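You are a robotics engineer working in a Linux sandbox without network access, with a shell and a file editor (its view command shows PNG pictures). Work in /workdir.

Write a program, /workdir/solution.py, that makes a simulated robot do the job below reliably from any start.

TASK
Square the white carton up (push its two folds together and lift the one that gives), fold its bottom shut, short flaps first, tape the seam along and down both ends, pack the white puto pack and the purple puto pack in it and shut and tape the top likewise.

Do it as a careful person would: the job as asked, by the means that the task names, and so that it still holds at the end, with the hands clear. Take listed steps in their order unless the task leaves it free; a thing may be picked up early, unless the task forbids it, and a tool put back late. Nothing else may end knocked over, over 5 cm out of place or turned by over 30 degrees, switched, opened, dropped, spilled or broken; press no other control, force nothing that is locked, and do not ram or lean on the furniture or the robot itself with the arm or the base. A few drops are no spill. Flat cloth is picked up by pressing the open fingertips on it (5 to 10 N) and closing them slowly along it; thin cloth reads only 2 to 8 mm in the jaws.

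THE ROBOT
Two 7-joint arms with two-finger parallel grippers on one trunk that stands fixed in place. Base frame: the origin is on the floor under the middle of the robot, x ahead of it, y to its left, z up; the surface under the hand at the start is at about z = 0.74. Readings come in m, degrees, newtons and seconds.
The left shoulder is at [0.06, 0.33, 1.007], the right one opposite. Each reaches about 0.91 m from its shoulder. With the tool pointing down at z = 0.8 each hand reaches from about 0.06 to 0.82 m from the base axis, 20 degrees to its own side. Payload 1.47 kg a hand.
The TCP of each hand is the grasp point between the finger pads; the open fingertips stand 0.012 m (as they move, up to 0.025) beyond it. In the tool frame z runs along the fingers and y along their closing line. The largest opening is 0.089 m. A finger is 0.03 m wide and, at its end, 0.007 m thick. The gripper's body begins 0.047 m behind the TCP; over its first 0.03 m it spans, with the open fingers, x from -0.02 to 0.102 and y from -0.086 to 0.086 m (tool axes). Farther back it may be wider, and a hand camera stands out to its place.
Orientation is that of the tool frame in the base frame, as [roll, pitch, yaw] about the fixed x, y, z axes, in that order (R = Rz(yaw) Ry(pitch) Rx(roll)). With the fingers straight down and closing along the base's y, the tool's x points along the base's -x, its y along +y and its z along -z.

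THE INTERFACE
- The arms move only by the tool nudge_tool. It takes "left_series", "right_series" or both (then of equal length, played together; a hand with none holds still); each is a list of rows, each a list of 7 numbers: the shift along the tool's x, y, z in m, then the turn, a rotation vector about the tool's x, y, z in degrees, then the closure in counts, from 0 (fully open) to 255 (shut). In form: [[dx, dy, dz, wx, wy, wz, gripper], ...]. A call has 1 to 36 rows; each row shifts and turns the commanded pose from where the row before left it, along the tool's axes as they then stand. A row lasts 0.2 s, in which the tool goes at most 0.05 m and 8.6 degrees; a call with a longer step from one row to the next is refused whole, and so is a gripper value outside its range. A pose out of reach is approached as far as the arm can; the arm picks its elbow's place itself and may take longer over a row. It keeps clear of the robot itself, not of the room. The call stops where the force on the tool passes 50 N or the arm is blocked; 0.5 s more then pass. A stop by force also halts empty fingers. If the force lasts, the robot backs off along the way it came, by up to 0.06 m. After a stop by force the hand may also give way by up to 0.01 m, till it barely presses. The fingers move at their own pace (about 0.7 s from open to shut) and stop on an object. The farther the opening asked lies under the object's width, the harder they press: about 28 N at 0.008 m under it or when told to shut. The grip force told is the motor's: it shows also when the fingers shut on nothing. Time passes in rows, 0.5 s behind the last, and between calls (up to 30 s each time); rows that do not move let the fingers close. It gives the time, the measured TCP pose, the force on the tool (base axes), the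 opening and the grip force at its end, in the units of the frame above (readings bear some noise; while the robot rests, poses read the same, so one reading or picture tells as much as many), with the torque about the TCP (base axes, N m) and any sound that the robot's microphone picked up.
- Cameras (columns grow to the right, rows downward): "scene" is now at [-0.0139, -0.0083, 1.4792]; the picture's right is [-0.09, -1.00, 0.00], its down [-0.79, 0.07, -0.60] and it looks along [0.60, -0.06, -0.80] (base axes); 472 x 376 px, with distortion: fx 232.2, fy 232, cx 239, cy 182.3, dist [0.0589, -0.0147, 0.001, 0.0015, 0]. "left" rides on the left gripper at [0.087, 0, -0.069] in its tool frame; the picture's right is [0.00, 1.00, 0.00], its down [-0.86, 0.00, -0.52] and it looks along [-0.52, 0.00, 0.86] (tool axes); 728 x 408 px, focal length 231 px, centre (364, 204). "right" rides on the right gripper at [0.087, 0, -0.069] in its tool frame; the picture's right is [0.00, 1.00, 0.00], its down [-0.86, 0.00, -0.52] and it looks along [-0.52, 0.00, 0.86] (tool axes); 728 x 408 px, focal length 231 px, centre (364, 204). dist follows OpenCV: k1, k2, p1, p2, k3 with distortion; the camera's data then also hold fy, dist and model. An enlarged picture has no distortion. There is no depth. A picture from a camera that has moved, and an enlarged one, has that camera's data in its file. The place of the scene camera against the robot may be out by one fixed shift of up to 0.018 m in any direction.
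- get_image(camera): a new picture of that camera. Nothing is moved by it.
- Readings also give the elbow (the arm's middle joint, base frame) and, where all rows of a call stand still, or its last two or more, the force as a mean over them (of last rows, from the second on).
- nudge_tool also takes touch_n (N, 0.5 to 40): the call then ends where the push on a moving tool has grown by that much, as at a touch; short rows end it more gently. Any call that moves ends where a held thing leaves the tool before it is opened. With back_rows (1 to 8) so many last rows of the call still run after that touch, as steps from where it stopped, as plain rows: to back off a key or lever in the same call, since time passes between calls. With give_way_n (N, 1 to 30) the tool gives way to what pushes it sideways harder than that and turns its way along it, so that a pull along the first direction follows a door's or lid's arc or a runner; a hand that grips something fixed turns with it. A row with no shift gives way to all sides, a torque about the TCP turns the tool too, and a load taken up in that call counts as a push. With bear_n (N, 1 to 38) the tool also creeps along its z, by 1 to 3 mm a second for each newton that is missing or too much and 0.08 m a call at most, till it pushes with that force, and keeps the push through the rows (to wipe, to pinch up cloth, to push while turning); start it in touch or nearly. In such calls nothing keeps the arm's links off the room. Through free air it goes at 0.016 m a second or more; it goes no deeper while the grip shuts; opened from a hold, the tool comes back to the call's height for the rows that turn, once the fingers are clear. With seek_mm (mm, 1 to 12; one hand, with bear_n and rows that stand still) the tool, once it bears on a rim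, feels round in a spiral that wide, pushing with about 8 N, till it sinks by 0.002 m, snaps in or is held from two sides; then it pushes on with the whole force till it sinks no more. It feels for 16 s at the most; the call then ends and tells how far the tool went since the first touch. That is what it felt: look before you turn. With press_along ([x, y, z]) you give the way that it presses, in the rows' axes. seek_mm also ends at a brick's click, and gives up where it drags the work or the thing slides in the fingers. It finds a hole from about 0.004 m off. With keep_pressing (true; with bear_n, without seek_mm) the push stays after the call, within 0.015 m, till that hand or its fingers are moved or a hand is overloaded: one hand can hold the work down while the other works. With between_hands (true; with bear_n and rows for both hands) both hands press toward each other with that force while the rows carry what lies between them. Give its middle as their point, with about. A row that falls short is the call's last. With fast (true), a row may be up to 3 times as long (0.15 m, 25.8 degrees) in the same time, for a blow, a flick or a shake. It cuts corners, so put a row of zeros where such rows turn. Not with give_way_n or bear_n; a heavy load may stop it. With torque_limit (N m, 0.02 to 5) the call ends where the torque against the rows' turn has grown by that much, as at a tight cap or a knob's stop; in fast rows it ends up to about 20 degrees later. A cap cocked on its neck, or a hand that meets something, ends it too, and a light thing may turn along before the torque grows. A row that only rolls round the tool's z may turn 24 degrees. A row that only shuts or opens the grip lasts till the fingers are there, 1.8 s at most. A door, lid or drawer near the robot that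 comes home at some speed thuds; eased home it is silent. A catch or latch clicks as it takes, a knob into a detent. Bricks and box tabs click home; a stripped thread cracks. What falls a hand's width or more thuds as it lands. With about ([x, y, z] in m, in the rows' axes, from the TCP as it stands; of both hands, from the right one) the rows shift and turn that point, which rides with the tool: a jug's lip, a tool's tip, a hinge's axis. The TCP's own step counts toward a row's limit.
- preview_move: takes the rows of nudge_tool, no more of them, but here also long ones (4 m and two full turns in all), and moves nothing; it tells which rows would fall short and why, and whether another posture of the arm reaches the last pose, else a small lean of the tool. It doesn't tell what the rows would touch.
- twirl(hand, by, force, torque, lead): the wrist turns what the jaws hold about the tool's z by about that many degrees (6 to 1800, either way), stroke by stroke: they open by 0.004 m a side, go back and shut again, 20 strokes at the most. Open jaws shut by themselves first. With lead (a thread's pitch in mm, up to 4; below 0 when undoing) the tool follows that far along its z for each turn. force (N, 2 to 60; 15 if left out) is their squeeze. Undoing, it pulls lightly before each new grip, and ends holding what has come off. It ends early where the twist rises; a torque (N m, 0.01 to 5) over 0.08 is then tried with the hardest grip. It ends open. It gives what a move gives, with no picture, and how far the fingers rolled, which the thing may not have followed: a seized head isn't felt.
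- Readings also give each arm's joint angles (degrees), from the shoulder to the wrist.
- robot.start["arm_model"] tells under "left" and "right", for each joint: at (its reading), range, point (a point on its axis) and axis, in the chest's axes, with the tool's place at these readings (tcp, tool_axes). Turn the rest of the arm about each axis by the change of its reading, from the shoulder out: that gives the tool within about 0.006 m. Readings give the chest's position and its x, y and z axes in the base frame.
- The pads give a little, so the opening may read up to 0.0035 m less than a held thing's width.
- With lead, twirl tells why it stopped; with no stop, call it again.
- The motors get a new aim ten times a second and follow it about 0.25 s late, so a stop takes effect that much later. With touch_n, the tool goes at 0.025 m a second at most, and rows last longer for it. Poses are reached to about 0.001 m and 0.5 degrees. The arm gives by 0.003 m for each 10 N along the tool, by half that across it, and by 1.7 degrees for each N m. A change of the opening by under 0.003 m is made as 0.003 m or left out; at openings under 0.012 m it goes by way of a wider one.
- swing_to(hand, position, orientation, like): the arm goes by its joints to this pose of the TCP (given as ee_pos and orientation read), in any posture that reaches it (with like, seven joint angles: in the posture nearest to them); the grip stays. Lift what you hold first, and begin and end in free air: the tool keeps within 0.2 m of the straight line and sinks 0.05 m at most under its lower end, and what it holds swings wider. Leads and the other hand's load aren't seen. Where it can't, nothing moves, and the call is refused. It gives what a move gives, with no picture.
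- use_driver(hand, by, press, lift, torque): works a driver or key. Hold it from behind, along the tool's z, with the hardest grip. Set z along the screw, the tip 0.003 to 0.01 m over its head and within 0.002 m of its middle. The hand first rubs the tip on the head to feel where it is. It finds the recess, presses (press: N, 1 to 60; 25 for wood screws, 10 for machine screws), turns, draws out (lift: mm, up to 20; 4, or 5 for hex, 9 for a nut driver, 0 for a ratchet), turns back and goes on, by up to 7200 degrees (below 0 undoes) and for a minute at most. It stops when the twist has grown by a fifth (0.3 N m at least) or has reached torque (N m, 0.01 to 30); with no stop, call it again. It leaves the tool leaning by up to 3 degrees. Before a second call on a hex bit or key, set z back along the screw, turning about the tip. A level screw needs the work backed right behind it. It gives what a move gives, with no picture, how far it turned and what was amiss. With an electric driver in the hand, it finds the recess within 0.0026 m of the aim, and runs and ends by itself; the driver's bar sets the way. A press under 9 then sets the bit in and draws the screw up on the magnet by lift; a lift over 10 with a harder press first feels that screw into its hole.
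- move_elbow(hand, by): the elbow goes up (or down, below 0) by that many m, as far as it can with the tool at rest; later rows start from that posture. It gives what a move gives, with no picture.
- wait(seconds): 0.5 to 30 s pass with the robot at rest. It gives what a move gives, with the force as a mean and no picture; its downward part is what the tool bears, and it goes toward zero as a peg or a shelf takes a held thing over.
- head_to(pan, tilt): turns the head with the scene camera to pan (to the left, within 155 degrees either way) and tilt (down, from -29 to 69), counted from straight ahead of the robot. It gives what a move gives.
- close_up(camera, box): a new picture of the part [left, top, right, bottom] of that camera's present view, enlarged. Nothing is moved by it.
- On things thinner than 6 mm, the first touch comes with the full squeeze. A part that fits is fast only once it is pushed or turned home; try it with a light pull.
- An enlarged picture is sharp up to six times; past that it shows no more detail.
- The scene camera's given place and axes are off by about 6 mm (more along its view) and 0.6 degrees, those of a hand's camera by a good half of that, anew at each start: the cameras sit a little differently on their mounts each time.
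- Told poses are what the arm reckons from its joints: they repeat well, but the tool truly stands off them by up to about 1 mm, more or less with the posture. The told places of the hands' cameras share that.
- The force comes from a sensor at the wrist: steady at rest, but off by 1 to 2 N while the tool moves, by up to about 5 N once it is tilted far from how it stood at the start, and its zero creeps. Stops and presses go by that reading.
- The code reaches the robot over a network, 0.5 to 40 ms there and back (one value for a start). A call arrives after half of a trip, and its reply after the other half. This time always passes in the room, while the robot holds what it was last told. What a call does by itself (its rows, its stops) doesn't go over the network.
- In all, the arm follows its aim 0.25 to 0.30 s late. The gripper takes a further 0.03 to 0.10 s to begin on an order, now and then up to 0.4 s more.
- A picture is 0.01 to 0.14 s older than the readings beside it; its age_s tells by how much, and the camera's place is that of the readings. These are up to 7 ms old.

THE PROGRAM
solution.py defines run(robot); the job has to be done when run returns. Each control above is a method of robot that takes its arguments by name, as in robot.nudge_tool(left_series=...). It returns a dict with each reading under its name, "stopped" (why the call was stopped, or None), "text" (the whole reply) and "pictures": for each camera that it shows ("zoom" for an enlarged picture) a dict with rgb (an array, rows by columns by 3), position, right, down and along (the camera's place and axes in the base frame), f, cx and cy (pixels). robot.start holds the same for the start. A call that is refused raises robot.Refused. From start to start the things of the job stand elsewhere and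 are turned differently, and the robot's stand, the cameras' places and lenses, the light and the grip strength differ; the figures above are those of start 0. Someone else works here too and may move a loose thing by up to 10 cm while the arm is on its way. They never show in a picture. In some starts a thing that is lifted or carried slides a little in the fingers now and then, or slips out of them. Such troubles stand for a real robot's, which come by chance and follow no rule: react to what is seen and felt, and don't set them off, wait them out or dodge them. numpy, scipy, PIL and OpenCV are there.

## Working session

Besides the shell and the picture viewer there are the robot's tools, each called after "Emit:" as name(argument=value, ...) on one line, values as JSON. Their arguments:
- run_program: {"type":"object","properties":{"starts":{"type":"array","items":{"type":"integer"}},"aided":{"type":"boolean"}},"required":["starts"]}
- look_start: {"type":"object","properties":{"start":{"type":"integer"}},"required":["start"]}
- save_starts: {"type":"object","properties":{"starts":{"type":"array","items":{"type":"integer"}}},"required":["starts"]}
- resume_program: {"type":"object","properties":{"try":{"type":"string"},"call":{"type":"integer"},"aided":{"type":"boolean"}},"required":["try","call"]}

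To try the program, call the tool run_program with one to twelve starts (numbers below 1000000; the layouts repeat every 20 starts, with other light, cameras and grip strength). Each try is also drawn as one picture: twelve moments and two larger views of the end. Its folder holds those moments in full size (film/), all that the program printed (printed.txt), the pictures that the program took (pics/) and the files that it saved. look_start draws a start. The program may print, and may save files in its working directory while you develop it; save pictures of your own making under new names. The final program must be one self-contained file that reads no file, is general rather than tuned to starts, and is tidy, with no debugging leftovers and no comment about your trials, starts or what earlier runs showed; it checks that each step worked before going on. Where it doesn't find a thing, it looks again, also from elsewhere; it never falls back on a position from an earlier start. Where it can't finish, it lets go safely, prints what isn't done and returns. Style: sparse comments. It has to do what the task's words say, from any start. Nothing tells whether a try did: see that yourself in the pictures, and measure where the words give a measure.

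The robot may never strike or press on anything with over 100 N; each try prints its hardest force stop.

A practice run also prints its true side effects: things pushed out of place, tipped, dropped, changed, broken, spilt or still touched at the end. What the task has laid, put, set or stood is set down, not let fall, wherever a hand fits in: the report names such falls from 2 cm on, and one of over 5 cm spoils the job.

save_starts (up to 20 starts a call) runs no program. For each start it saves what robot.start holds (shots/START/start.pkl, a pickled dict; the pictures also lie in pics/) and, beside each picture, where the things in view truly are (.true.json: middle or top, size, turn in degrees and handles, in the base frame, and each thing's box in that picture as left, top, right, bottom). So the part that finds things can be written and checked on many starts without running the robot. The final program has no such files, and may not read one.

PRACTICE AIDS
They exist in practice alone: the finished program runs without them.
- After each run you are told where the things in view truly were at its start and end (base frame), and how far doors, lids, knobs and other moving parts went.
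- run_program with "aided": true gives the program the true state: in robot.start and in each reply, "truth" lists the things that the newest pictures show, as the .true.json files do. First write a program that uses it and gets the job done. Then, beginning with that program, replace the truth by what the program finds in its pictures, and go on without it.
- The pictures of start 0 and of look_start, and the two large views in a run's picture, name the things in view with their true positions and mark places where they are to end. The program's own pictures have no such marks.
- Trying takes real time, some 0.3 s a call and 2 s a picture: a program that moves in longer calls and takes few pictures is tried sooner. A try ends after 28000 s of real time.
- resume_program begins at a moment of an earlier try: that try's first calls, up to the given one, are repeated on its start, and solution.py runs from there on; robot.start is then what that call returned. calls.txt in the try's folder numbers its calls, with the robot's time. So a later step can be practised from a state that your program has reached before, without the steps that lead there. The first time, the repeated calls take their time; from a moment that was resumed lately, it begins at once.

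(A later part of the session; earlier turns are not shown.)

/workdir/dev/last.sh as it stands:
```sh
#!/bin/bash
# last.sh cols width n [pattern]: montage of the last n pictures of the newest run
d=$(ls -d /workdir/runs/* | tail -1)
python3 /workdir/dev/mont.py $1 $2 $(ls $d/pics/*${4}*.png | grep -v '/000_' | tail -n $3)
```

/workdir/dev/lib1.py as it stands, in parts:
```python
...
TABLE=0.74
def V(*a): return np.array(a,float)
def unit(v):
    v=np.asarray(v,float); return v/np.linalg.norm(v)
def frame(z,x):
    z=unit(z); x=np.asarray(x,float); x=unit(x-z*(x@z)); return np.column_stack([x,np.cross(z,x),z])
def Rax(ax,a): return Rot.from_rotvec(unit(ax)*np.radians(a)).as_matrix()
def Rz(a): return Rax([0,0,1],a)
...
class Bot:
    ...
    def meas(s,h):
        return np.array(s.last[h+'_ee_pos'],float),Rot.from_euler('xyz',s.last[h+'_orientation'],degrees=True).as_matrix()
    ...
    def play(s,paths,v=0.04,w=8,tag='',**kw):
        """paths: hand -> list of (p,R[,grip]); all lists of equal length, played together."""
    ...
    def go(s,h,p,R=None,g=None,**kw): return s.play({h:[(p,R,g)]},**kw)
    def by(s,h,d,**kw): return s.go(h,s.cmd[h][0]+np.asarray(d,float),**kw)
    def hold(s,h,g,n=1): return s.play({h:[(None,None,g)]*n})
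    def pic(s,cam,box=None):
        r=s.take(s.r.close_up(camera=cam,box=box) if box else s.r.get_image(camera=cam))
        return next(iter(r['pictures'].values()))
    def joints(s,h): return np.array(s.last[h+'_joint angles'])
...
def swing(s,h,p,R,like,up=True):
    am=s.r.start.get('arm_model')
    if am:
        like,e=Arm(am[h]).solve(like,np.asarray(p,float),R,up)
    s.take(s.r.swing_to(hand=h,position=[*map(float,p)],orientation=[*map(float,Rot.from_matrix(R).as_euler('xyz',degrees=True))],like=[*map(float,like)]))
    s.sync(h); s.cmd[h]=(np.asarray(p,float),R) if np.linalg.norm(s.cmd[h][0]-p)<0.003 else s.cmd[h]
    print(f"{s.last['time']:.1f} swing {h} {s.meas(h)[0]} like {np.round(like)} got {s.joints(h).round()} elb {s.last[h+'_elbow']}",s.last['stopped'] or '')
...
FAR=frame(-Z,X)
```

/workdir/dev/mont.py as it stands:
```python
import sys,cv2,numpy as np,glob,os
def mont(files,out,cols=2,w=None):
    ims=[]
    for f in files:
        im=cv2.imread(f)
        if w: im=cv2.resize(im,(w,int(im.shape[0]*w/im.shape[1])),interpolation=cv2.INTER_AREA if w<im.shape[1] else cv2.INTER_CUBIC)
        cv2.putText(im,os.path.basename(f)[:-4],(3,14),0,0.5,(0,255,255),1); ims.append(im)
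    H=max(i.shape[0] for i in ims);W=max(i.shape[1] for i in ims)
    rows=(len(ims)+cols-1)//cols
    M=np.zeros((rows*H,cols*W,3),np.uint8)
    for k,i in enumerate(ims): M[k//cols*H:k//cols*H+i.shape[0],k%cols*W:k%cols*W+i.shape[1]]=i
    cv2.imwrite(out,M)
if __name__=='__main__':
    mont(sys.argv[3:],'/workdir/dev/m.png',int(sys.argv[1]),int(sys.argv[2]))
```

View /workdir/dev/m.png

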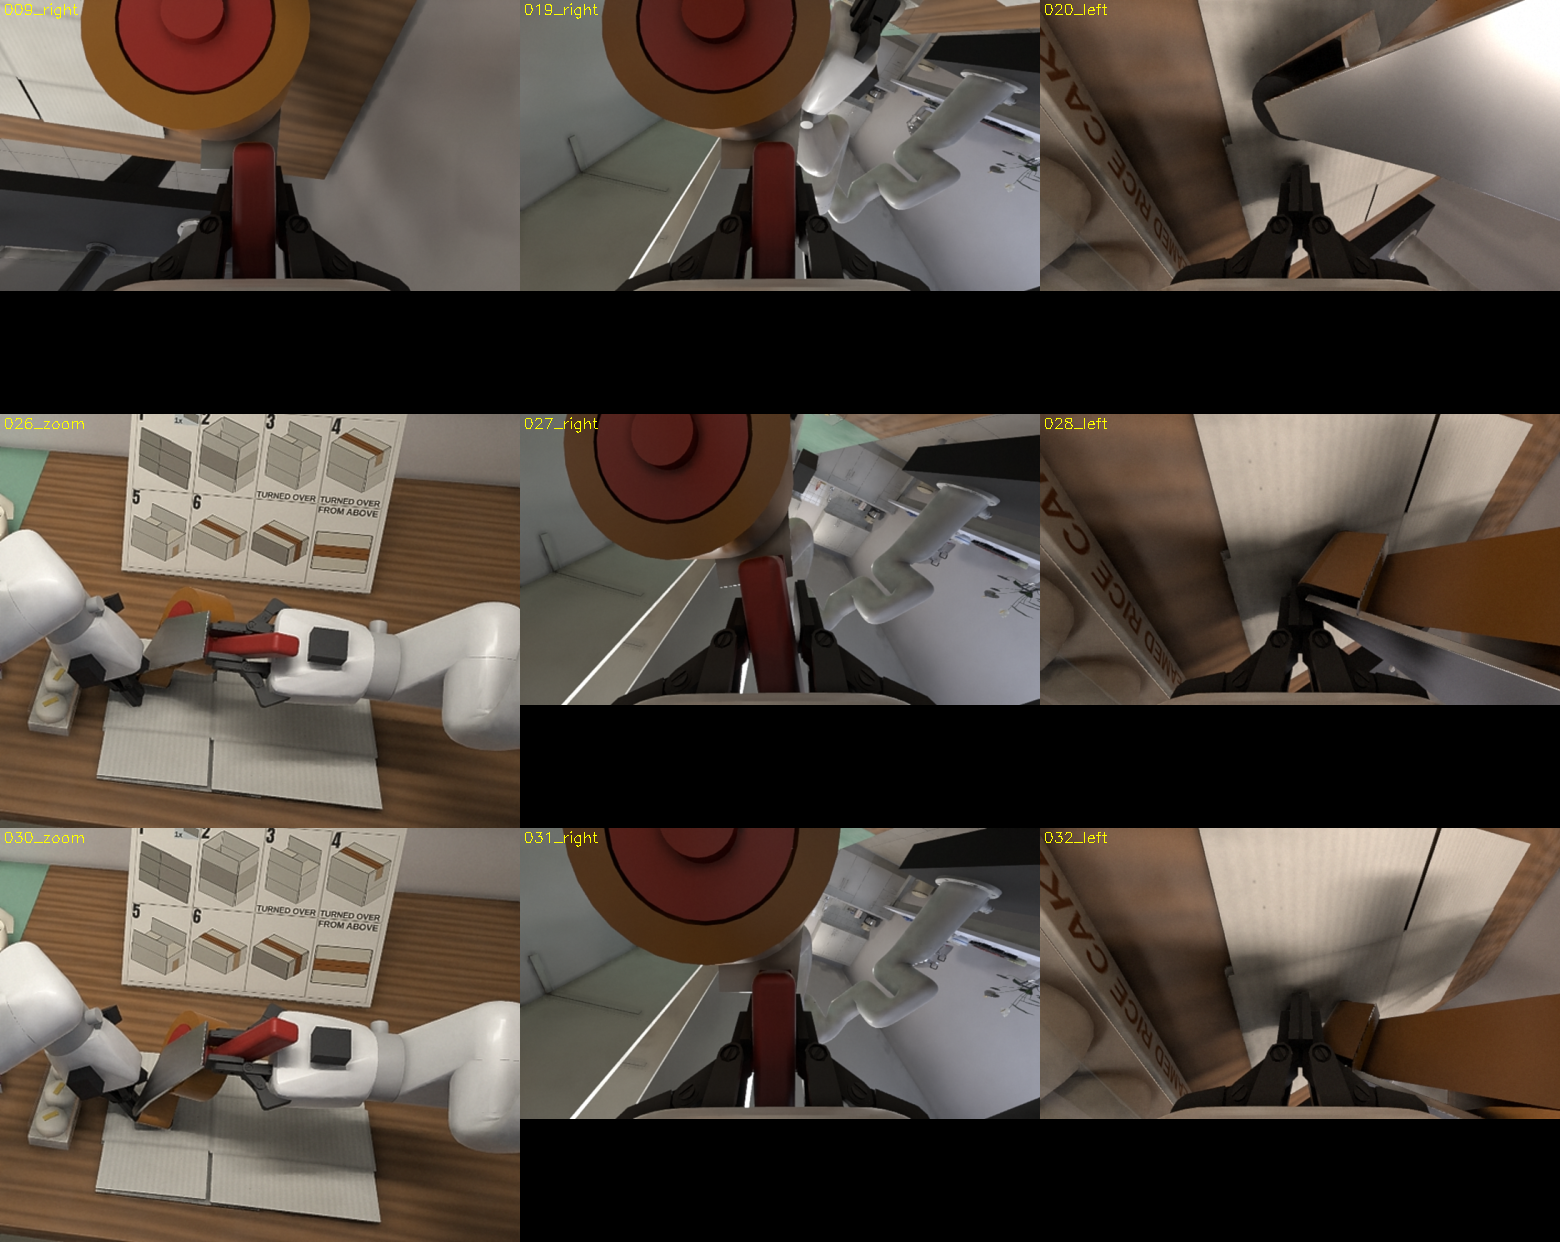

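```bash
cd /workdir
cat > dev/exp.py <<'EOF'

ROLLER=V(0.1415,-0.0505,0.030)
def run(robot):
    b=Bot(robot)
    T=b.truth['red tape gun']; G=V(*T['centre'][:2],TABLE); Rg=Rz(T['yaw'])
    Rt=Rax(Y,-40)@FAR
    gp=V(-0.058,-0.017,0.031); R=Rg@Rt; p=G+Rg@gp
    b.swing('left',[0.40,0.3,0.98],FAR,[0,0,0,120,0,60,0])
    b.swing('right',p+0.12*Z,R,[-16,-2,1,131,0,51,-25])
    b.go('right',p+0.06*Z,R,130)
    b.go('right',p+0.012*Z); b.by('right',-0.02*Z,touch_n=3,v=0.004); b.by('right',0.001*Z)
    b.hold('right',255,3); print(b.last['right_finger_gap'],b.last['right_grip_force'],b.joints('right'))
    b.pic('right'); b.pic('scene',[290,150,410,246]); print(b.truth['red tape gun'])
    gp=Rg.T@(b.meas('right')[0]-G); print(gp)
    b.by('right',0.2*Z); print(b.last['right_wrist_torque'])
    b.pic('right'); b.pic('scene'); print(b.truth['red tape gun'])
    tip=Rt.T@(ROLLER-gp)
    def gun(pr,psi,ax=Y):
        t=np.cross(Z,ax); a=np.radians(psi); gx=-np.cos(a)*t+np.sin(a)*Z
        R=frame(-ax,gx)@Rt; return (pr-R@tip,R)
    P=V(0.6,-0.12,TABLE+0.024)
    b.swing('right',*gun(P+0.1*Z,290),[8,60,0,49,93,83,75])
    b.play({'right':[gun(P+0.01*Z,290)]}); print(b.joints('right'))
    b.go('left',[0.52,0.07,0.82],frame(unit([0,-0.5,-0.86]),X),255); b.by('left',-0.07*Z,touch_n=10,v=0.005); b.by('left',-0.003*Z)
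    b.by('right',-0.03*Z,touch_n=3,v=0.004); b.by('right',-0.004*Z)
    b.pic('right'); b.pic('left')
    for i in range(4): b.by('right',-0.025*X,v=0.005)
    b.pic('scene',[200,110,360,237]); print([t for t in b.last['truth'] if 'tape' in t['name']]) if 'truth' in b.last else 0
    b.pic('right'); b.pic('left')
    b.by('right',0.02*Z,v=0.005)
    b.pic('scene',[200,110,360,237]); b.pic('left')
EOF
cat dev/lib1.py dev/exp.py > solution.py
```

```text
(no output)
```

Emit:
run_program(starts=[6], aided=true)

```text
start 6: the program ran to its end; ended at 35 s after 31 calls; force stops 0; side effects: cake carton left is still touched; tape gun is still touched; picture: runs/017_start6/film.png
truly, at the start (base frame, m): white carton middle [0.516, -0.015, 0.741], turned -90.0 degrees; white puto pack middle [0.546, 0.17, 0.762], turned -2.0 degrees; white carton inside top [0.471, -0.015, 0.818], turned -90.0 degrees; purple puto pack middle [0.616, 0.321, 0.762], turned -161.0 degrees; white carton back bottom flap middle [0.428, -0.165, 0.75], turned to 0.0 degrees (shut 90.0, open 0.0); white carton back wall middle [0.516, -0.165, 0.75], turned to 178.0 degrees (shut 90.0, open 0.0); white carton front bottom flap middle [0.428, -0.015, 0.741], turned to 0.0 degrees (shut 90.0, open 0.0); white carton back top flap middle [0.604, -0.165, 0.75], turned to 0.0 degrees (shut 90.0, open 0.0); white carton left bottom flap middle [0.431, 0.02, 0.748], turned to 0.0 degrees (shut 90.0, open 0.0); white carton left wall middle [0.516, 0.02, 0.748], turned to 2.0 degrees (shut 90.0, open 0.0); white carton front top flap middle [0.604, -0.015, 0.741], turned to 0.0 degrees (shut 90.0, open 0.0); white carton left top flap middle [0.601, 0.02, 0.748],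 turned to 0.0 degrees (shut 90.0, open 0.0); red tape gun middle [0.54, -0.416, 0.769], turned 10.0 degrees
truly, at the end (base frame, m): white carton middle [0.517, -0.015, 0.741], turned -90.0 degrees; white puto pack middle [0.546, 0.17, 0.762], turned -2.0 degrees; white carton inside top [0.472, -0.015, 0.818], turned -90.0 degrees; purple puto pack middle [0.616, 0.321, 0.762], turned -161.0 degrees; white carton left wall middle [0.517, 0.02, 0.747], turned to 2.0 degrees (shut 90.0, open 0.0); red tape gun middle [0.499, -0.115, 0.93], turned 19.0 degrees; white carton left top flap middle [0.601, 0.02, 0.747], turned to 0.0 degrees (shut 90.0, open 0.0); white carton left bottom flap middle [0.432, 0.02, 0.747], turned to 0.0 degrees (shut 90.0, open 0.0); white carton front top flap middle [0.605, -0.015, 0.742], turned to 0.1 degrees (shut 90.0, open 0.0); white carton front bottom flap middle [0.429, -0.015, 0.742], turned to 0.0 degrees (shut 90.0, open 0.0); white carton back wall middle [0.517, -0.165, 0.75], turned to 178.0 degrees (shut 90.0, open 0.0); white carton back bottom flap middle [0.429, -0.165, 0.75], turned to 0.0 degrees (shut 90.0, open 0.0); white carton right bottom flap middle [0.432, -0.2, 0.744], turned to -0.0 degrees (shut 90.0, open 0.0); white carton back top flap middle [0.604, -0.165, 0.75], turned to 0.4 degrees (shut 90.0, open 0.0); carton leaflet middle [0.885, -0.09, 0.873], turned -90.0 degrees
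truly, parts that move: white carton back bottom flap turns from 90 (shut) to 0 (open) degrees: 0 at the start, 0 to 0 on the way, 0 at the end; white carton back wall turns from 90 (shut) to 0 (open) degrees: 178 at the start, 178 to 178 on the way, 178 at the end; white carton front bottom flap turns from 90 (shut) to 0 (open) degrees: 0 at the start, 0 to 0 on the way, 0 at the end; white carton back top flap turns from 90 (shut) to 0 (open) degrees: 0 at the start, 0 to 0.5 on the way, 0.4 at the end; white carton left bottom flap turns from 90 (shut) to 0 (open) degrees: 0 at the start, 0 to 0 on the way, 0 at the end; white carton left wall turns from 90 (shut) to 0 (open) degrees: 2 at the start, 2 to 2 on the way, 2 at the end; white carton front top flap turns from 90 (shut) to 0 (open) degrees: 0 at the start, 0 to 0.1 on the way, 0.1 at the end; white carton left top flap turns from 90 (shut) to 0 (open) degrees: 0 at the start, 0 to 0 on the way, 0 at the end
4.0 swing left [0.3997 0.3003 0.9802] like [  5. -26.   0. 139.   0.  66.   5.] got [  4. -26.   1. 140.   0.  66.   5.] elb [-0.0199, 0.334, 1.2941] 
6.6 swing right [ 0.4853 -0.443   0.8909] like [   3.  -11.  -16.  151.   81.   12. -100.] got [   3.  -11.  -16.  151.   80.   12. -100.] elb [0.054, -0.344, 1.3039] 
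7.6  r[ 0.486 -0.443  0.831] F[-0.4 -0.1 -0.5]  
8.5  r[ 0.487 -0.443  0.784] F[-0.4 -0.1 -0.5]  
10.2  r[ 0.486 -0.443  0.768] F[-0.4  0.1 -0.3] ERR[ 0. -0.  5.] 0 row 5 (right hand): touch 
11.0  r[ 0.486 -0.443  0.769] F[-0.3  0.1 -0.6]  
12.5  r[ 0.486 -0.443  0.769] F[-1.8 -0.3  1.9]  
0.022 26.4 [   2.6   13.2  -19.1  144.1  124.7   24.4 -145.1]
{'name': 'red tape gun', 'centre': [0.541, -0.416, 0.769], 'size': [0.307, 0.125, 0.058], 'yaw': 10.0, 'tilt': 0, 'foot_top_z': [0.74, 0.798], 'handles': [[0.452, -0.449, 0.769]]}
[-0.0579 -0.0169  0.0294]
14.3  r[ 0.486 -0.443  0.968] F[-0.1 -0.2 -4.7]  
[-0.13, 0.26, 0.03]
{'name': 'red tape gun', 'centre': [0.541, -0.416, 0.962], 'size': [0.307, 0.125, 0.058], 'yaw': 10.0, 'tilt': 7, 'foot_top_z': [0.914, 1.011], 'handles': [[0.453, -0.449, 0.974]]}
18.1 swing right [ 0.5633 -0.1187  1.0624] like [ 17.  -2. -10. 118.  61.  56.  56.] got [ -0.  -2.   7. 118.  62.  57.  55.] elb [0.0999, -0.3229, 1.302] 
19.2  r[ 0.564 -0.12   0.974] F[-0.4 -0.5 -4.2]  
[  0.7   4.    8.  124.1  69.1  50.1  42.5]
21.4  l[0.52 0.07 0.82] F[ 0.7 -0.4 -0.4]  
24.4  l[0.52  0.07  0.771] F[0.2 0.7 1.6] ERR[ 0.  0. 21.] 0 row 13 (left hand): touch 
25.2  l[0.52 0.07 0.77] F[-0.1  1.   5.3] ERR[0. 0. 2.] 0  
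26.6  r[ 0.563 -0.12   0.964] F[-0.5 -0.6 -2.4] ERR[-0. -0. 22.] 0 row 5 (right hand): touch 
27.4  r[ 0.563 -0.119  0.964] F[-1.  -0.8  2.7] ERR[0. 0. 3.] 0  
28.9  r[ 0.539 -0.12   0.964] F[ 0.3 -0.1  2.3] ERR[ 1. -0.  3.] 1  
30.5  r[ 0.514 -0.12   0.964] F[ 0.4 -0.4  2.6] ERR[ 1. -0.  3.] 1  
32.0  r[ 0.489 -0.119  0.964] F[ 0.3 -0.6  2.6] ERR[1. 0. 3.] 1  
33.6  r[ 0.464 -0.12   0.964] F[ 0.2 -0.7  2.4] ERR[ 1. -0.  3.] 1  
[{'name': 'red tape gun', 'centre': [0.502, -0.115, 0.914], 'size': [0.307, 0.125, 0.058], 'yaw': 18.0, 'tilt': 96, 'foot_top_z': [0.746, 1.082], 'handles': [[0.453, -0.126, 0.995]]}]
35.0  r[ 0.463 -0.12   0.98 ] F[-0.4 -0.3 -5. ]
```

```bash
cd /workdir; dev/last.sh 3 520 11
```

```text
(no output)
```

View /workdir/dev/m.png

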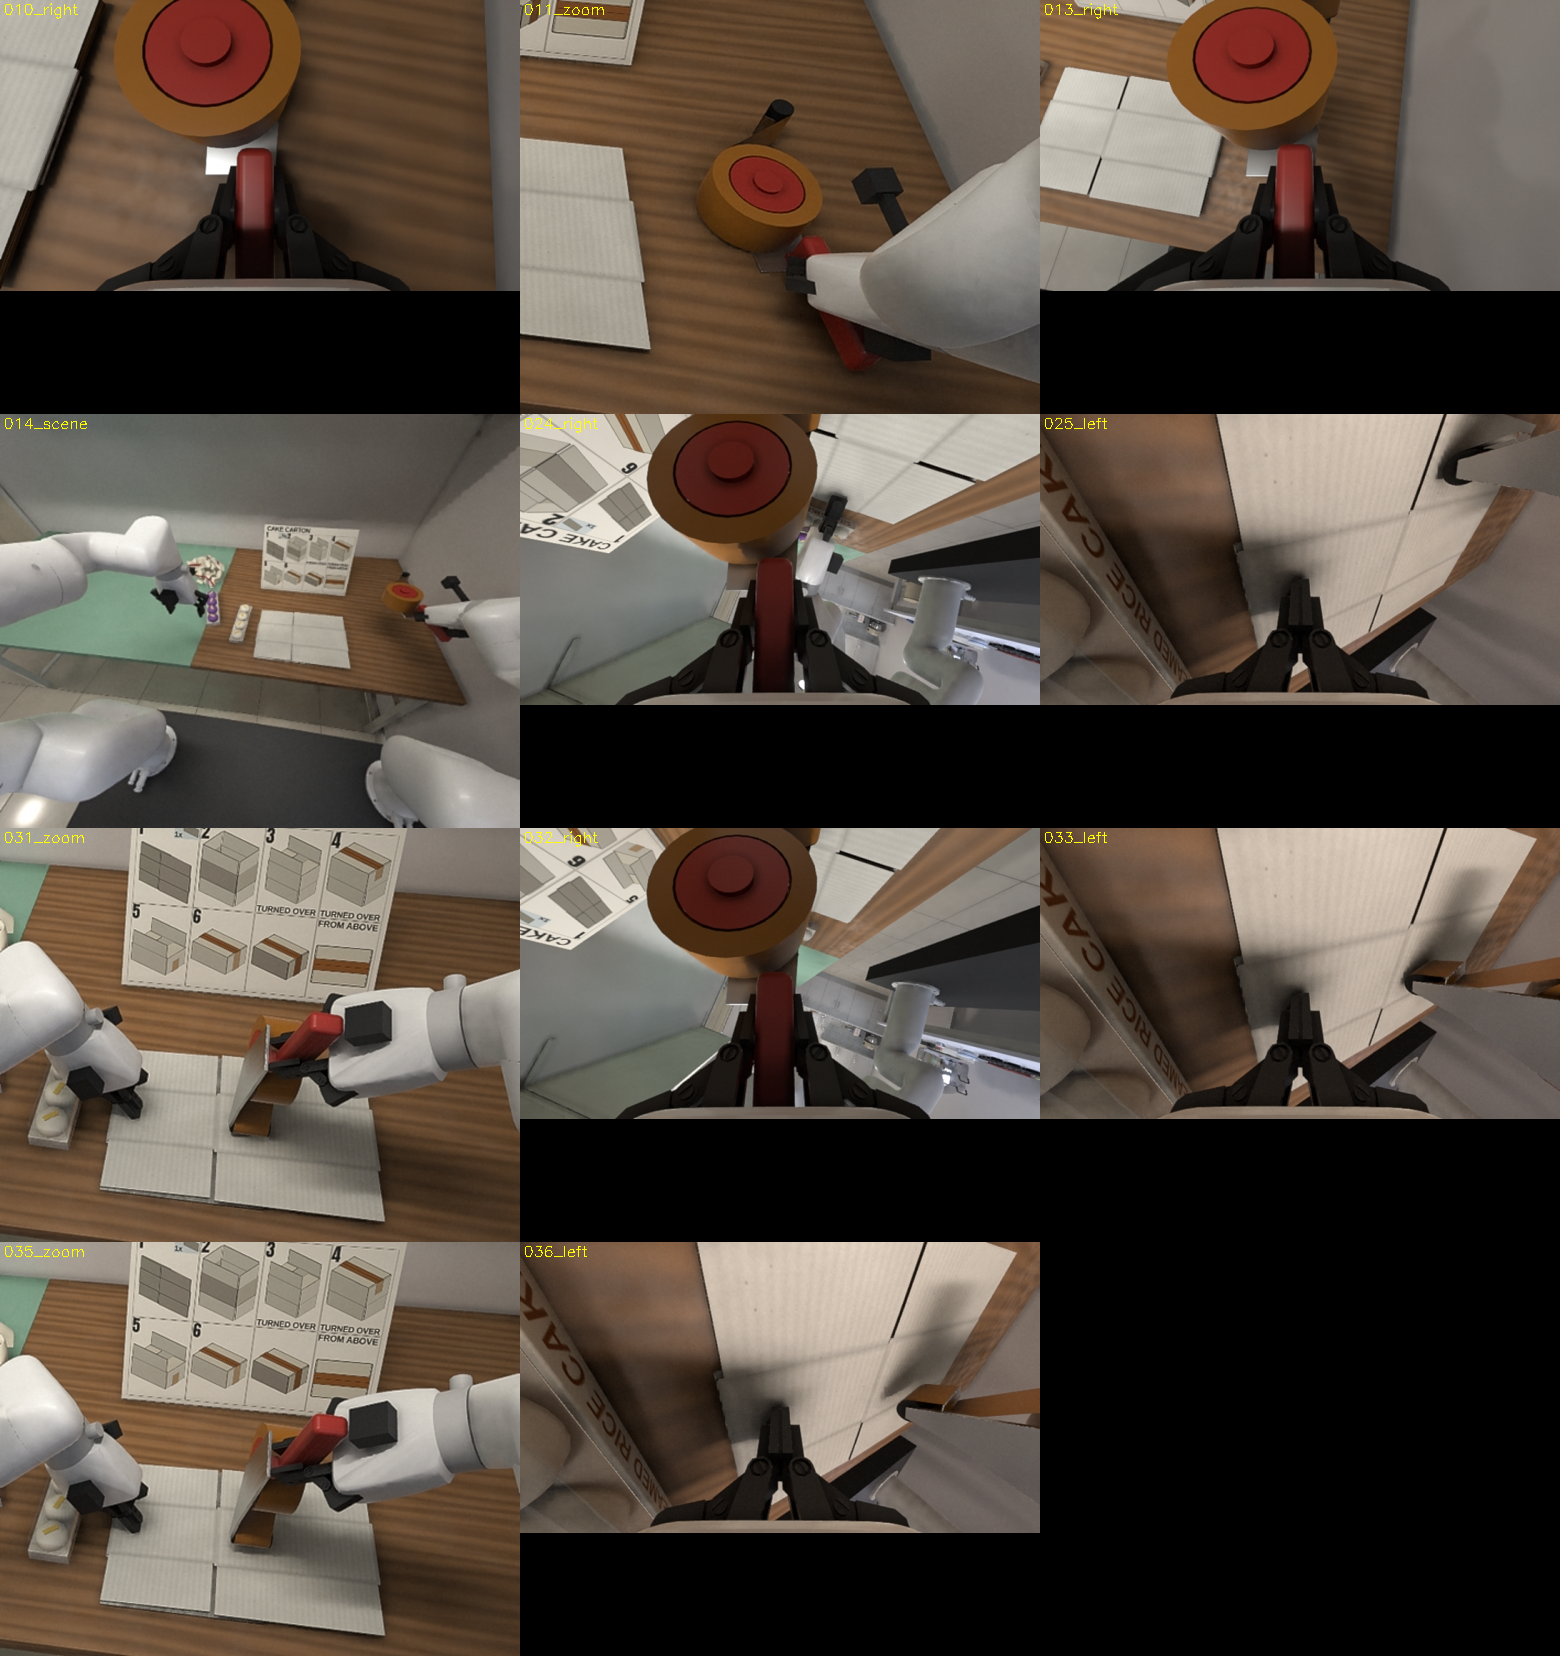

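```bash
cd /workdir; python3 dev/mont.py 4 400 runs/004_start0/pics/0*zoom.png
```

```text
(no output)
```

View /workdir/dev/m.png

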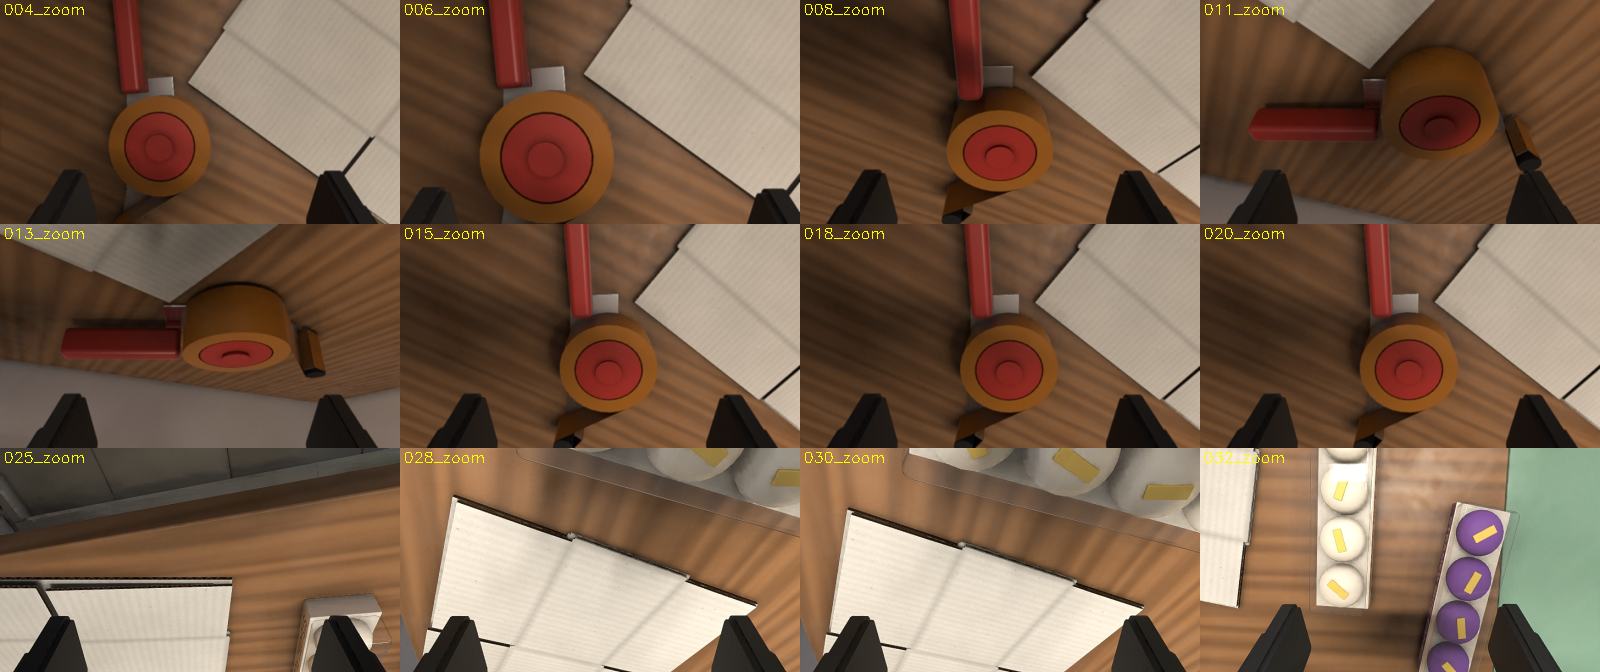

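```bash
cd /workdir; tail -5 runs/017_start6/calls.txt | cut -c1-200; cat > dev/exp.py <<'EOF'

ROLLER=V(0.1415,-0.0505,0.030)
def look(b,h,target,d,dist,up):
    d=unit(d); cz=d; cx=unit(np.asarray(up,float)-d*(d@up))
    Rc=np.column_stack([cx,np.cross(cz,cx),cz]); R=Rc@Rax(Y,31.2)
    return target-d*dist-R@V(0.087,0,-0.069),R
def run(robot):
    b=Bot(robot)
    T=b.truth['red tape gun']; G=V(*T['centre'][:2],TABLE); Rg=Rz(T['yaw'])
    N=G+Rg@V(0.13,-0.04,0.04)
    b.swing('right',[0.5,-0.35,1.0],FAR,[-16,-2,1,131,0,51,-25])
    for d,up in ((-Z,X),(V(0,-0.5,-1),X),(V(0.3,-1,-0.7),Z),(V(-0.5,0,-1),X),(V(0.5,0.0,-1),X)):
        p,R=look(b,'right',N,d,0.17,up)
        b.go('right',p,R); b.pic('right',[304,159,424,249])
EOF
cat dev/lib1.py dev/exp.py > solution.py
```

```text
27 33.6 s get_image
28 33.7 s get_image
29 35.0 s nudge_tool
30 35.0 s close_up
31 35.1 s get_image
```

Emit:
run_program(starts=[6], aided=true)

```text
start 6: the program ran to its end; ended at 16 s after 11 calls; force stops 0; side effects: none; picture: runs/018_start6/film.png
truly, at the start (base frame, m): white carton middle [0.516, -0.015, 0.741], turned -90.0 degrees; white puto pack middle [0.546, 0.17, 0.762], turned -2.0 degrees; white carton inside top [0.471, -0.015, 0.818], turned -90.0 degrees; purple puto pack middle [0.616, 0.321, 0.762], turned -161.0 degrees; white carton back bottom flap middle [0.428, -0.165, 0.75], turned to 0.0 degrees (shut 90.0, open 0.0); white carton back wall middle [0.516, -0.165, 0.75], turned to 178.0 degrees (shut 90.0, open 0.0); white carton front bottom flap middle [0.428, -0.015, 0.741], turned to 0.0 degrees (shut 90.0, open 0.0); white carton back top flap middle [0.604, -0.165, 0.75], turned to 0.0 degrees (shut 90.0, open 0.0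); white carton left bottom flap middle [0.431, 0.02, 0.748], turned to 0.0 degrees (shut 90.0, open 0.0); white carton left wall middle [0.516, 0.02, 0.748], turned to 2.0 degrees (shut 90.0, open 0.0); white carton front top flap middle [0.604, -0.015, 0.741], turned to 0.0 degrees (shut 90.0, open 0.0); white carton left top flap middle [0.601, 0.02, 0.748], turned to 0.0 degrees (shut 90.0, open 0.0); red tape gun middle [0.54, -0.416, 0.769], turned 10.0 degrees
truly, at the end (base frame, m): white carton middle [0.516, -0.015, 0.741], turned -90.0 degrees; white puto pack middle [0.546, 0.17, 0.762], turned -2.0 degrees; white carton inside top [0.471, -0.015, 0.818], turned -90.0 degrees; purple puto pack middle [0.616, 0.321, 0.762], turned -161.0 degrees; red tape gun middle [0.553, -0.425, 0.769], turned 7.0 degrees; white carton right top flap middle [0.601, -0.2, 0.744], turned to -0.0 degrees (shut 90.0, open 0.0); white carton right wall middle [0.516, -0.2, 0.744], turned to 2.0 degrees (shut 90.0, open 0.0); white carton back top flap middle [0.604, -0.165, 0.75], turned to 0.0 degrees (shut 90.0, open 0.0); white carton back wall middle [0.516, -0.165, 0.75], turned to 178.0 degrees (shut 90.0, open 0.0); white carton back bottom flap middle [0.428, -0.165, 0.75], turned to 0.0 degrees (shut 90.0, open 0.0); white carton left bottom flap middle [0.431, 0.02, 0.748], turned to 0.0 degrees (shut 90.0, open 0.0); white carton left wall middle [0.516, 0.02, 0.748], turned to 2.0 degrees (shut 90.0, open 0.0); white carton front bottom flap middle [0.428, -0.015, 0.741], turned to 0.0 degrees (shut 90.0, open 0.0); white carton left top flap middle [0.601, 0.02, 0.748], turned to 0.0 degrees (shut 90.0, open 0.0); white carton front top flap middle [0.604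, -0.015, 0.741], turned to 0.0 degrees (shut 90.0, open 0.0); carton leaflet middle [0.885, -0.09, 0.873], turned -90.0 degrees
truly, parts that move: white carton back bottom flap turns from 90 (shut) to 0 (open) degrees: 0 at the start, 0 to 0 on the way, 0 at the end; white carton back wall turns from 90 (shut) to 0 (open) degrees: 178 at the start, 178 to 178 on the way, 178 at the end; white carton front bottom flap turns from 90 (shut) to 0 (open) degrees: 0 at the start, 0 to 0 on the way, 0 at the end; white carton back top flap turns from 90 (shut) to 0 (open) degrees: 0 at the start, 0 to 0 on the way, 0 at the end; white carton left bottom flap turns from 90 (shut) to 0 (open) degrees: 0 at the start, 0 to 0 on the way, 0 at the end; white carton left wall turns from 90 (shut) to 0 (open) degrees: 2 at the start, 2 to 2 on the way, 2 at the end; white carton front top flap turns from 90 (shut) to 0 (open) degrees: 0 at the start, 0 to 0 on the way, 0 at the end; white carton left top flap turns from 90 (shut) to 0 (open) degrees: 0 at the start, 0 to 0 on the way, 0 at the end
3.5 swing right [ 0.5004 -0.3495  1.0002] like [ -9.  -7.   6. 119.   1.  68.  -3.] got [ -5.  -7.   2. 119.   0.  68.  -3.] elb [0.0789, -0.33, 1.304] 
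5.4  r[ 0.636 -0.433  0.846] F[-0.3  0.1 -0.3]  
7.6  r[ 0.636 -0.404  0.839] F[-0.2  0.6 -0.2]  
10.3  r[ 0.653 -0.368  0.808] F[-0.6 -8.8 35.4] ERR[-0. -8. 23.] 3  
13.7  r[ 0.67  -0.426  0.831] F[ 0.1  0.4 -0.1] ERR[ -0.   6. -25.] 3  
16.0  r[ 0.611 -0.434  0.822] F[-0.3  0.1 -1.1] ERR[ 0. -1.  0.] 3 row 7 (right hand): the arm was blocked (forearm on something outside)
```

```bash
cd /workdir; dev/last.sh 3 530 5
```

```text
(no output)
```

View /workdir/dev/m.png

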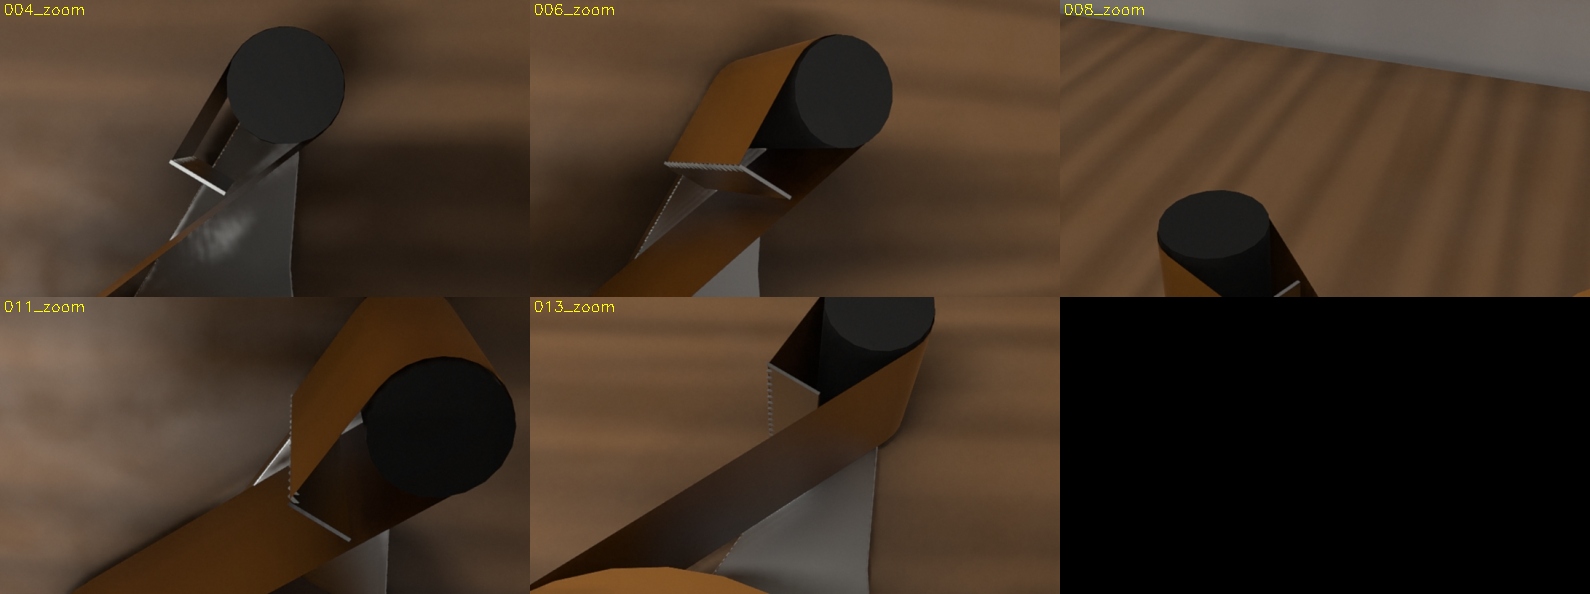

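```bash
cd /workdir; sed -n 12,22p runs/017_start6/calls.txt | cut -c1-200; cat > dev/exp.py <<'EOF'

ROLLER=V(0.1415,-0.0505,0.030)
def run(robot):
    b=Bot(robot)
    Rt=Rax(Y,-46.5)@FAR
    gp=V(-0.058,-0.017,0.0294)
    tip=Rt.T@(ROLLER-gp)
    def gun(pr,psi,ax=Y):
        t=np.cross(Z,ax); a=np.radians(psi); gx=-np.cos(a)*t+np.sin(a)*Z
        R=frame(-ax,gx)@Rt; return (pr-R@tip,R)
    for psi,x0,y0 in ((300,0.58,-0.12),(335,0.58,-0.2)):
        P=V(x0,y0,TABLE+0.024)
        b.play({'right':[gun(P+0.03*Z,psi),gun(P+0.01*Z,psi)]})
        b.by('right',-0.03*Z,touch_n=3,v=0.004); b.by('right',-0.005*Z)
        b.pic('left',[484,0,728,137])
        for i in range(3): b.by('right',-0.025*X,v=0.005)
        b.pic('left',[484,0,728,137])
        b.pic('scene',[200,110,360,237]); print([t for t in b.last['truth'] if 'tape' in t['name']]) if 'truth' in b.last else 0
        b.by('right',0.02*Z,v=0.005)
        b.pic('scene',[200,110,360,237])
EOF
cat dev/lib1.py dev/exp.py > solution.py
```

```text
12 14.3 s get_image
13 18.1 s swing_to
14 19.2 s nudge_tool
15 21.4 s nudge_tool
16 24.4 s nudge_tool
17 25.2 s nudge_tool
18 26.6 s nudge_tool
19 27.4 s nudge_tool
20 27.4 s get_image
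21 27.4 s get_image
22 28.9 s nudge_tool
```

Emit:
resume_program(try="017_start6", call=17, aided=true)

```text
start 6: the program ran to its end; ended at 47 s after 22 calls; force stops 0; side effects: tape gun is still touched; picture: runs/019_start6/film.png
truly, at the start (base frame, m): white carton middle [0.516, -0.015, 0.741], turned -90.0 degrees; white puto pack middle [0.546, 0.17, 0.762], turned -2.0 degrees; white carton inside top [0.471, -0.015, 0.818], turned -90.0 degrees; purple puto pack middle [0.616, 0.321, 0.762], turned -161.0 degrees; white carton back bottom flap middle [0.428, -0.165, 0.75], turned to 0.0 degrees (shut 90.0, open 0.0); white carton back wall middle [0.516, -0.165, 0.75], turned to 178.0 degrees (shut 90.0, open 0.0); white carton front bottom flap middle [0.428, -0.015, 0.741], turned to 0.0 degrees (shut 90.0, open 0.0); white carton back top flap middle [0.604, -0.165, 0.75], turned to 0.0 degrees (shut 90.0, open 0.0); white carton left bottom flap middle [0.431, 0.02, 0.748], turned to 0.0 degrees (shut 90.0, open 0.0); white carton left wall middle [0.516, 0.02, 0.748], turned to 2.0 degrees (shut 90.0, open 0.0); white carton front top flap middle [0.604, -0.015, 0.741], turned to 0.0 degrees (shut 90.0, open 0.0); white carton left top flap middle [0.601, 0.02, 0.748], turned to 0.0 degrees (shut 90.0, open 0.0); red tape gun middle [0.54, -0.416, 0.769], turned 10.0 degrees
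truly, at the end (base frame, m): white carton middle [0.517, -0.015, 0.741], turned -90.0 degrees; white puto pack middle [0.546, 0.17, 0.762], turned -2.0 degrees; white carton inside top [0.472, -0.015, 0.818], turned -90.0 degrees; purple puto pack middle [0.616, 0.321, 0.762], turned -161.0 degrees; white carton left wall middle [0.517, 0.02, 0.748], turned to 2.0 degrees (shut 90.0, open 0.0); red tape gun middle [0.424, -0.202, 0.882], turned 0.0 degrees; white carton left top flap middle [0.602, 0.02, 0.748], turned to 0.0 degrees (shut 90.0, open 0.0); white carton left bottom flap middle [0.433, 0.02, 0.748], turned to 0.0 degrees (shut 90.0, open 0.0); white carton front top flap middle [0.605, -0.016, 0.742], turned to 0.1 degrees (shut 90.0, open 0.0); white carton front bottom flap middle [0.429, -0.015, 0.742], turned to 0.0 degrees (shut 90.0, open 0.0); white carton back bottom flap middle [0.429, -0.165, 0.75], turned to 0.0 degrees (shut 90.0, open 0.0); white carton back wall middle [0.516, -0.165, 0.75], turned to 178.0 degrees (shut 90.0, open 0.0); white carton back top flap middle [0.604, -0.165, 0.75], turned to 0.4 degrees (shut 90.0, open 0.0); carton leaflet middle [0.885, -0.09, 0.873], turned -90.0 degrees
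truly, parts that move: white carton back bottom flap turns from 90 (shut) to 0 (open) degrees: 0 at the start, 0 to 0 on the way, 0 at the end; white carton back wall turns from 90 (shut) to 0 (open) degrees: 178 at the start, 178 to 178 on the way, 178 at the end; white carton front bottom flap turns from 90 (shut) to 0 (open) degrees: 0 at the start, 0 to 0 on the way, 0 at the end; white carton back top flap turns from 90 (shut) to 0 (open) degrees: 0 at the start, 0 to 0.5 on the way, 0.4 at the end; white carton left bottom flap turns from 90 (shut) to 0 (open) degrees: 0 at the start, 0 to 0 on the way, 0 at the end; white carton left wall turns from 90 (shut) to 0 (open) degrees: 2 at the start, 2 to 2 on the way, 2 at the end; white carton front top flap turns from 90 (shut) to 0 (open) degrees: 0 at the start, 0 to 0.1 on the way, 0.1 at the end; white carton left top flap turns from 90 (shut) to 0 (open) degrees: 0 at the start, 0 to 0 on the way, 0 at the end
27.1  r[ 0.51  -0.119  0.964] F[-0.4 -0.7 -4.9]  
28.6  r[ 0.51  -0.119  0.954] F[-0.6 -0.6 -2.1] ERR[ 1.  1. 21.] 0 row 5 (right hand): touch 
29.4  r[ 0.51  -0.119  0.953] F[-0.8 -0.4  2.9] ERR[0. 0. 3.] 1  
30.9  r[ 0.486 -0.119  0.952] F[ 0.5 -0.3  2.3] ERR[ 1. -0.  3.] 1  
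32.5  r[ 0.46  -0.119  0.952] F[ 0.3 -0.6  3.1] ERR[ 0. -0.  3.] 1  
34.0  r[ 0.436 -0.119  0.952] F[ 0.5 -0.5  2.3] ERR[ 1. -0.  3.] 1  
[{'name': 'red tape gun', 'centre': [0.482, -0.121, 0.91], 'size': [0.307, 0.125, 0.058], 'yaw': 0.0, 'tilt': 90, 'foot_top_z': [0.747, 1.074], 'handles': [[0.418, -0.121, 0.981]]}]
35.4  r[ 0.436 -0.119  0.969] F[-0.3 -0.6 -4.8]  
37.2  r[ 0.414 -0.2    0.888] F[-0.6 -0.4 -5.3]  
38.8  r[ 0.413 -0.2    0.877] F[-0.7 -0.5 -3.4] ERR[ 0. -0. 18.] 0 row 6 (right hand): touch 
39.6  r[ 0.414 -0.2    0.874] F[ 0.1 -0.5 -0.5] ERR[ 1. -0.  2.] 1  
41.1  r[ 0.388 -0.2    0.874] F[-0.7 -0.7  0.3] ERR[-0. -0.  2.] 1  
43.5  r[ 0.388 -0.201  0.872] F[-0.6  0.  -2.5] ERR[25. -1.  1.] 1 row 1 (right hand): the arm was blocked (forearm on something outside) 
45.8  r[ 0.363 -0.201  0.872] F[-0.3 -0.2 -2.9]  
[{'name': 'red tape gun', 'centre': [0.425, -0.203, 0.865], 'size': [0.307, 0.125, 0.058], 'yaw': 0.0, 'tilt': 89, 'foot_top_z': [0.747, 0.982], 'handles': [[0.332, -0.203, 0.885]]}]
47.3  r[ 0.362 -0.2    0.891] F[-1.2 -0.2 -5.5] ERR[-1.  1. -2.] 1
```

```bash
cd /workdir; dev/last.sh 4 400 8
```

```text
(no output)
```

View /workdir/dev/m.png

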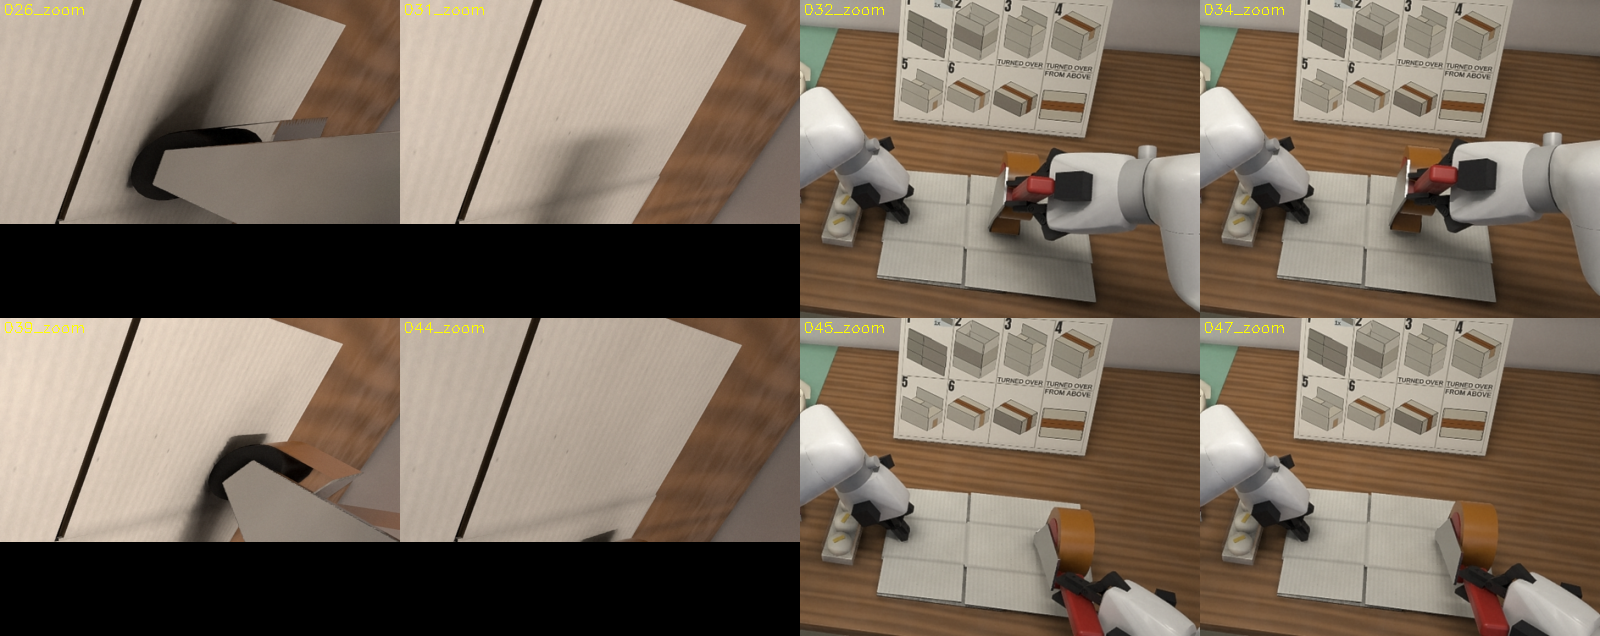

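```bash
cd /workdir; cat > dev/exp.py <<'EOF'

ROLLER=V(0.1415,-0.0505,0.030)
def run(robot):
    b=Bot(robot)
    Rt=Rax(Y,-46.5)@FAR
    gp=V(-0.058,-0.017,0.0294)
    tip=Rt.T@(ROLLER-gp)
    def gun(pr,psi,ax=Y):
        t=np.cross(Z,ax); a=np.radians(psi); gx=-np.cos(a)*t+np.sin(a)*Z
        R=frame(-ax,gx)@Rt; return (pr-R@tip,R)
    b.go('left',[0.45,0.3,0.95],FAR)
    for psi,x0,y0,ax in ((290,0.53,0.02,Y),(270,0.50,0.02,Y),(236,0.52,-0.2,X)):
        P=V(x0,y0,TABLE+0.024); t=np.cross(Z,ax)
        b.play({'right':[gun(P+0.03*Z,psi,ax),gun(P+0.01*Z,psi,ax)]}); print(b.joints('right'))
        b.by('right',-0.03*Z,touch_n=3,v=0.004); b.by('right',-0.008*Z)
        b.hold('right',255,5)
        for i in range(3): b.by('right',0.025*t,v=0.005)
        b.pic('scene',[200,110,360,237]); print([t for t in b.last['truth'] if 'tape' in t['name']]) if 'truth' in b.last else 0
        b.by('right',0.03*Z,v=0.005)
        b.pic('scene',[200,110,360,237])
EOF
cat dev/lib1.py dev/exp.py > solution.py
```

```text
(no output)
```

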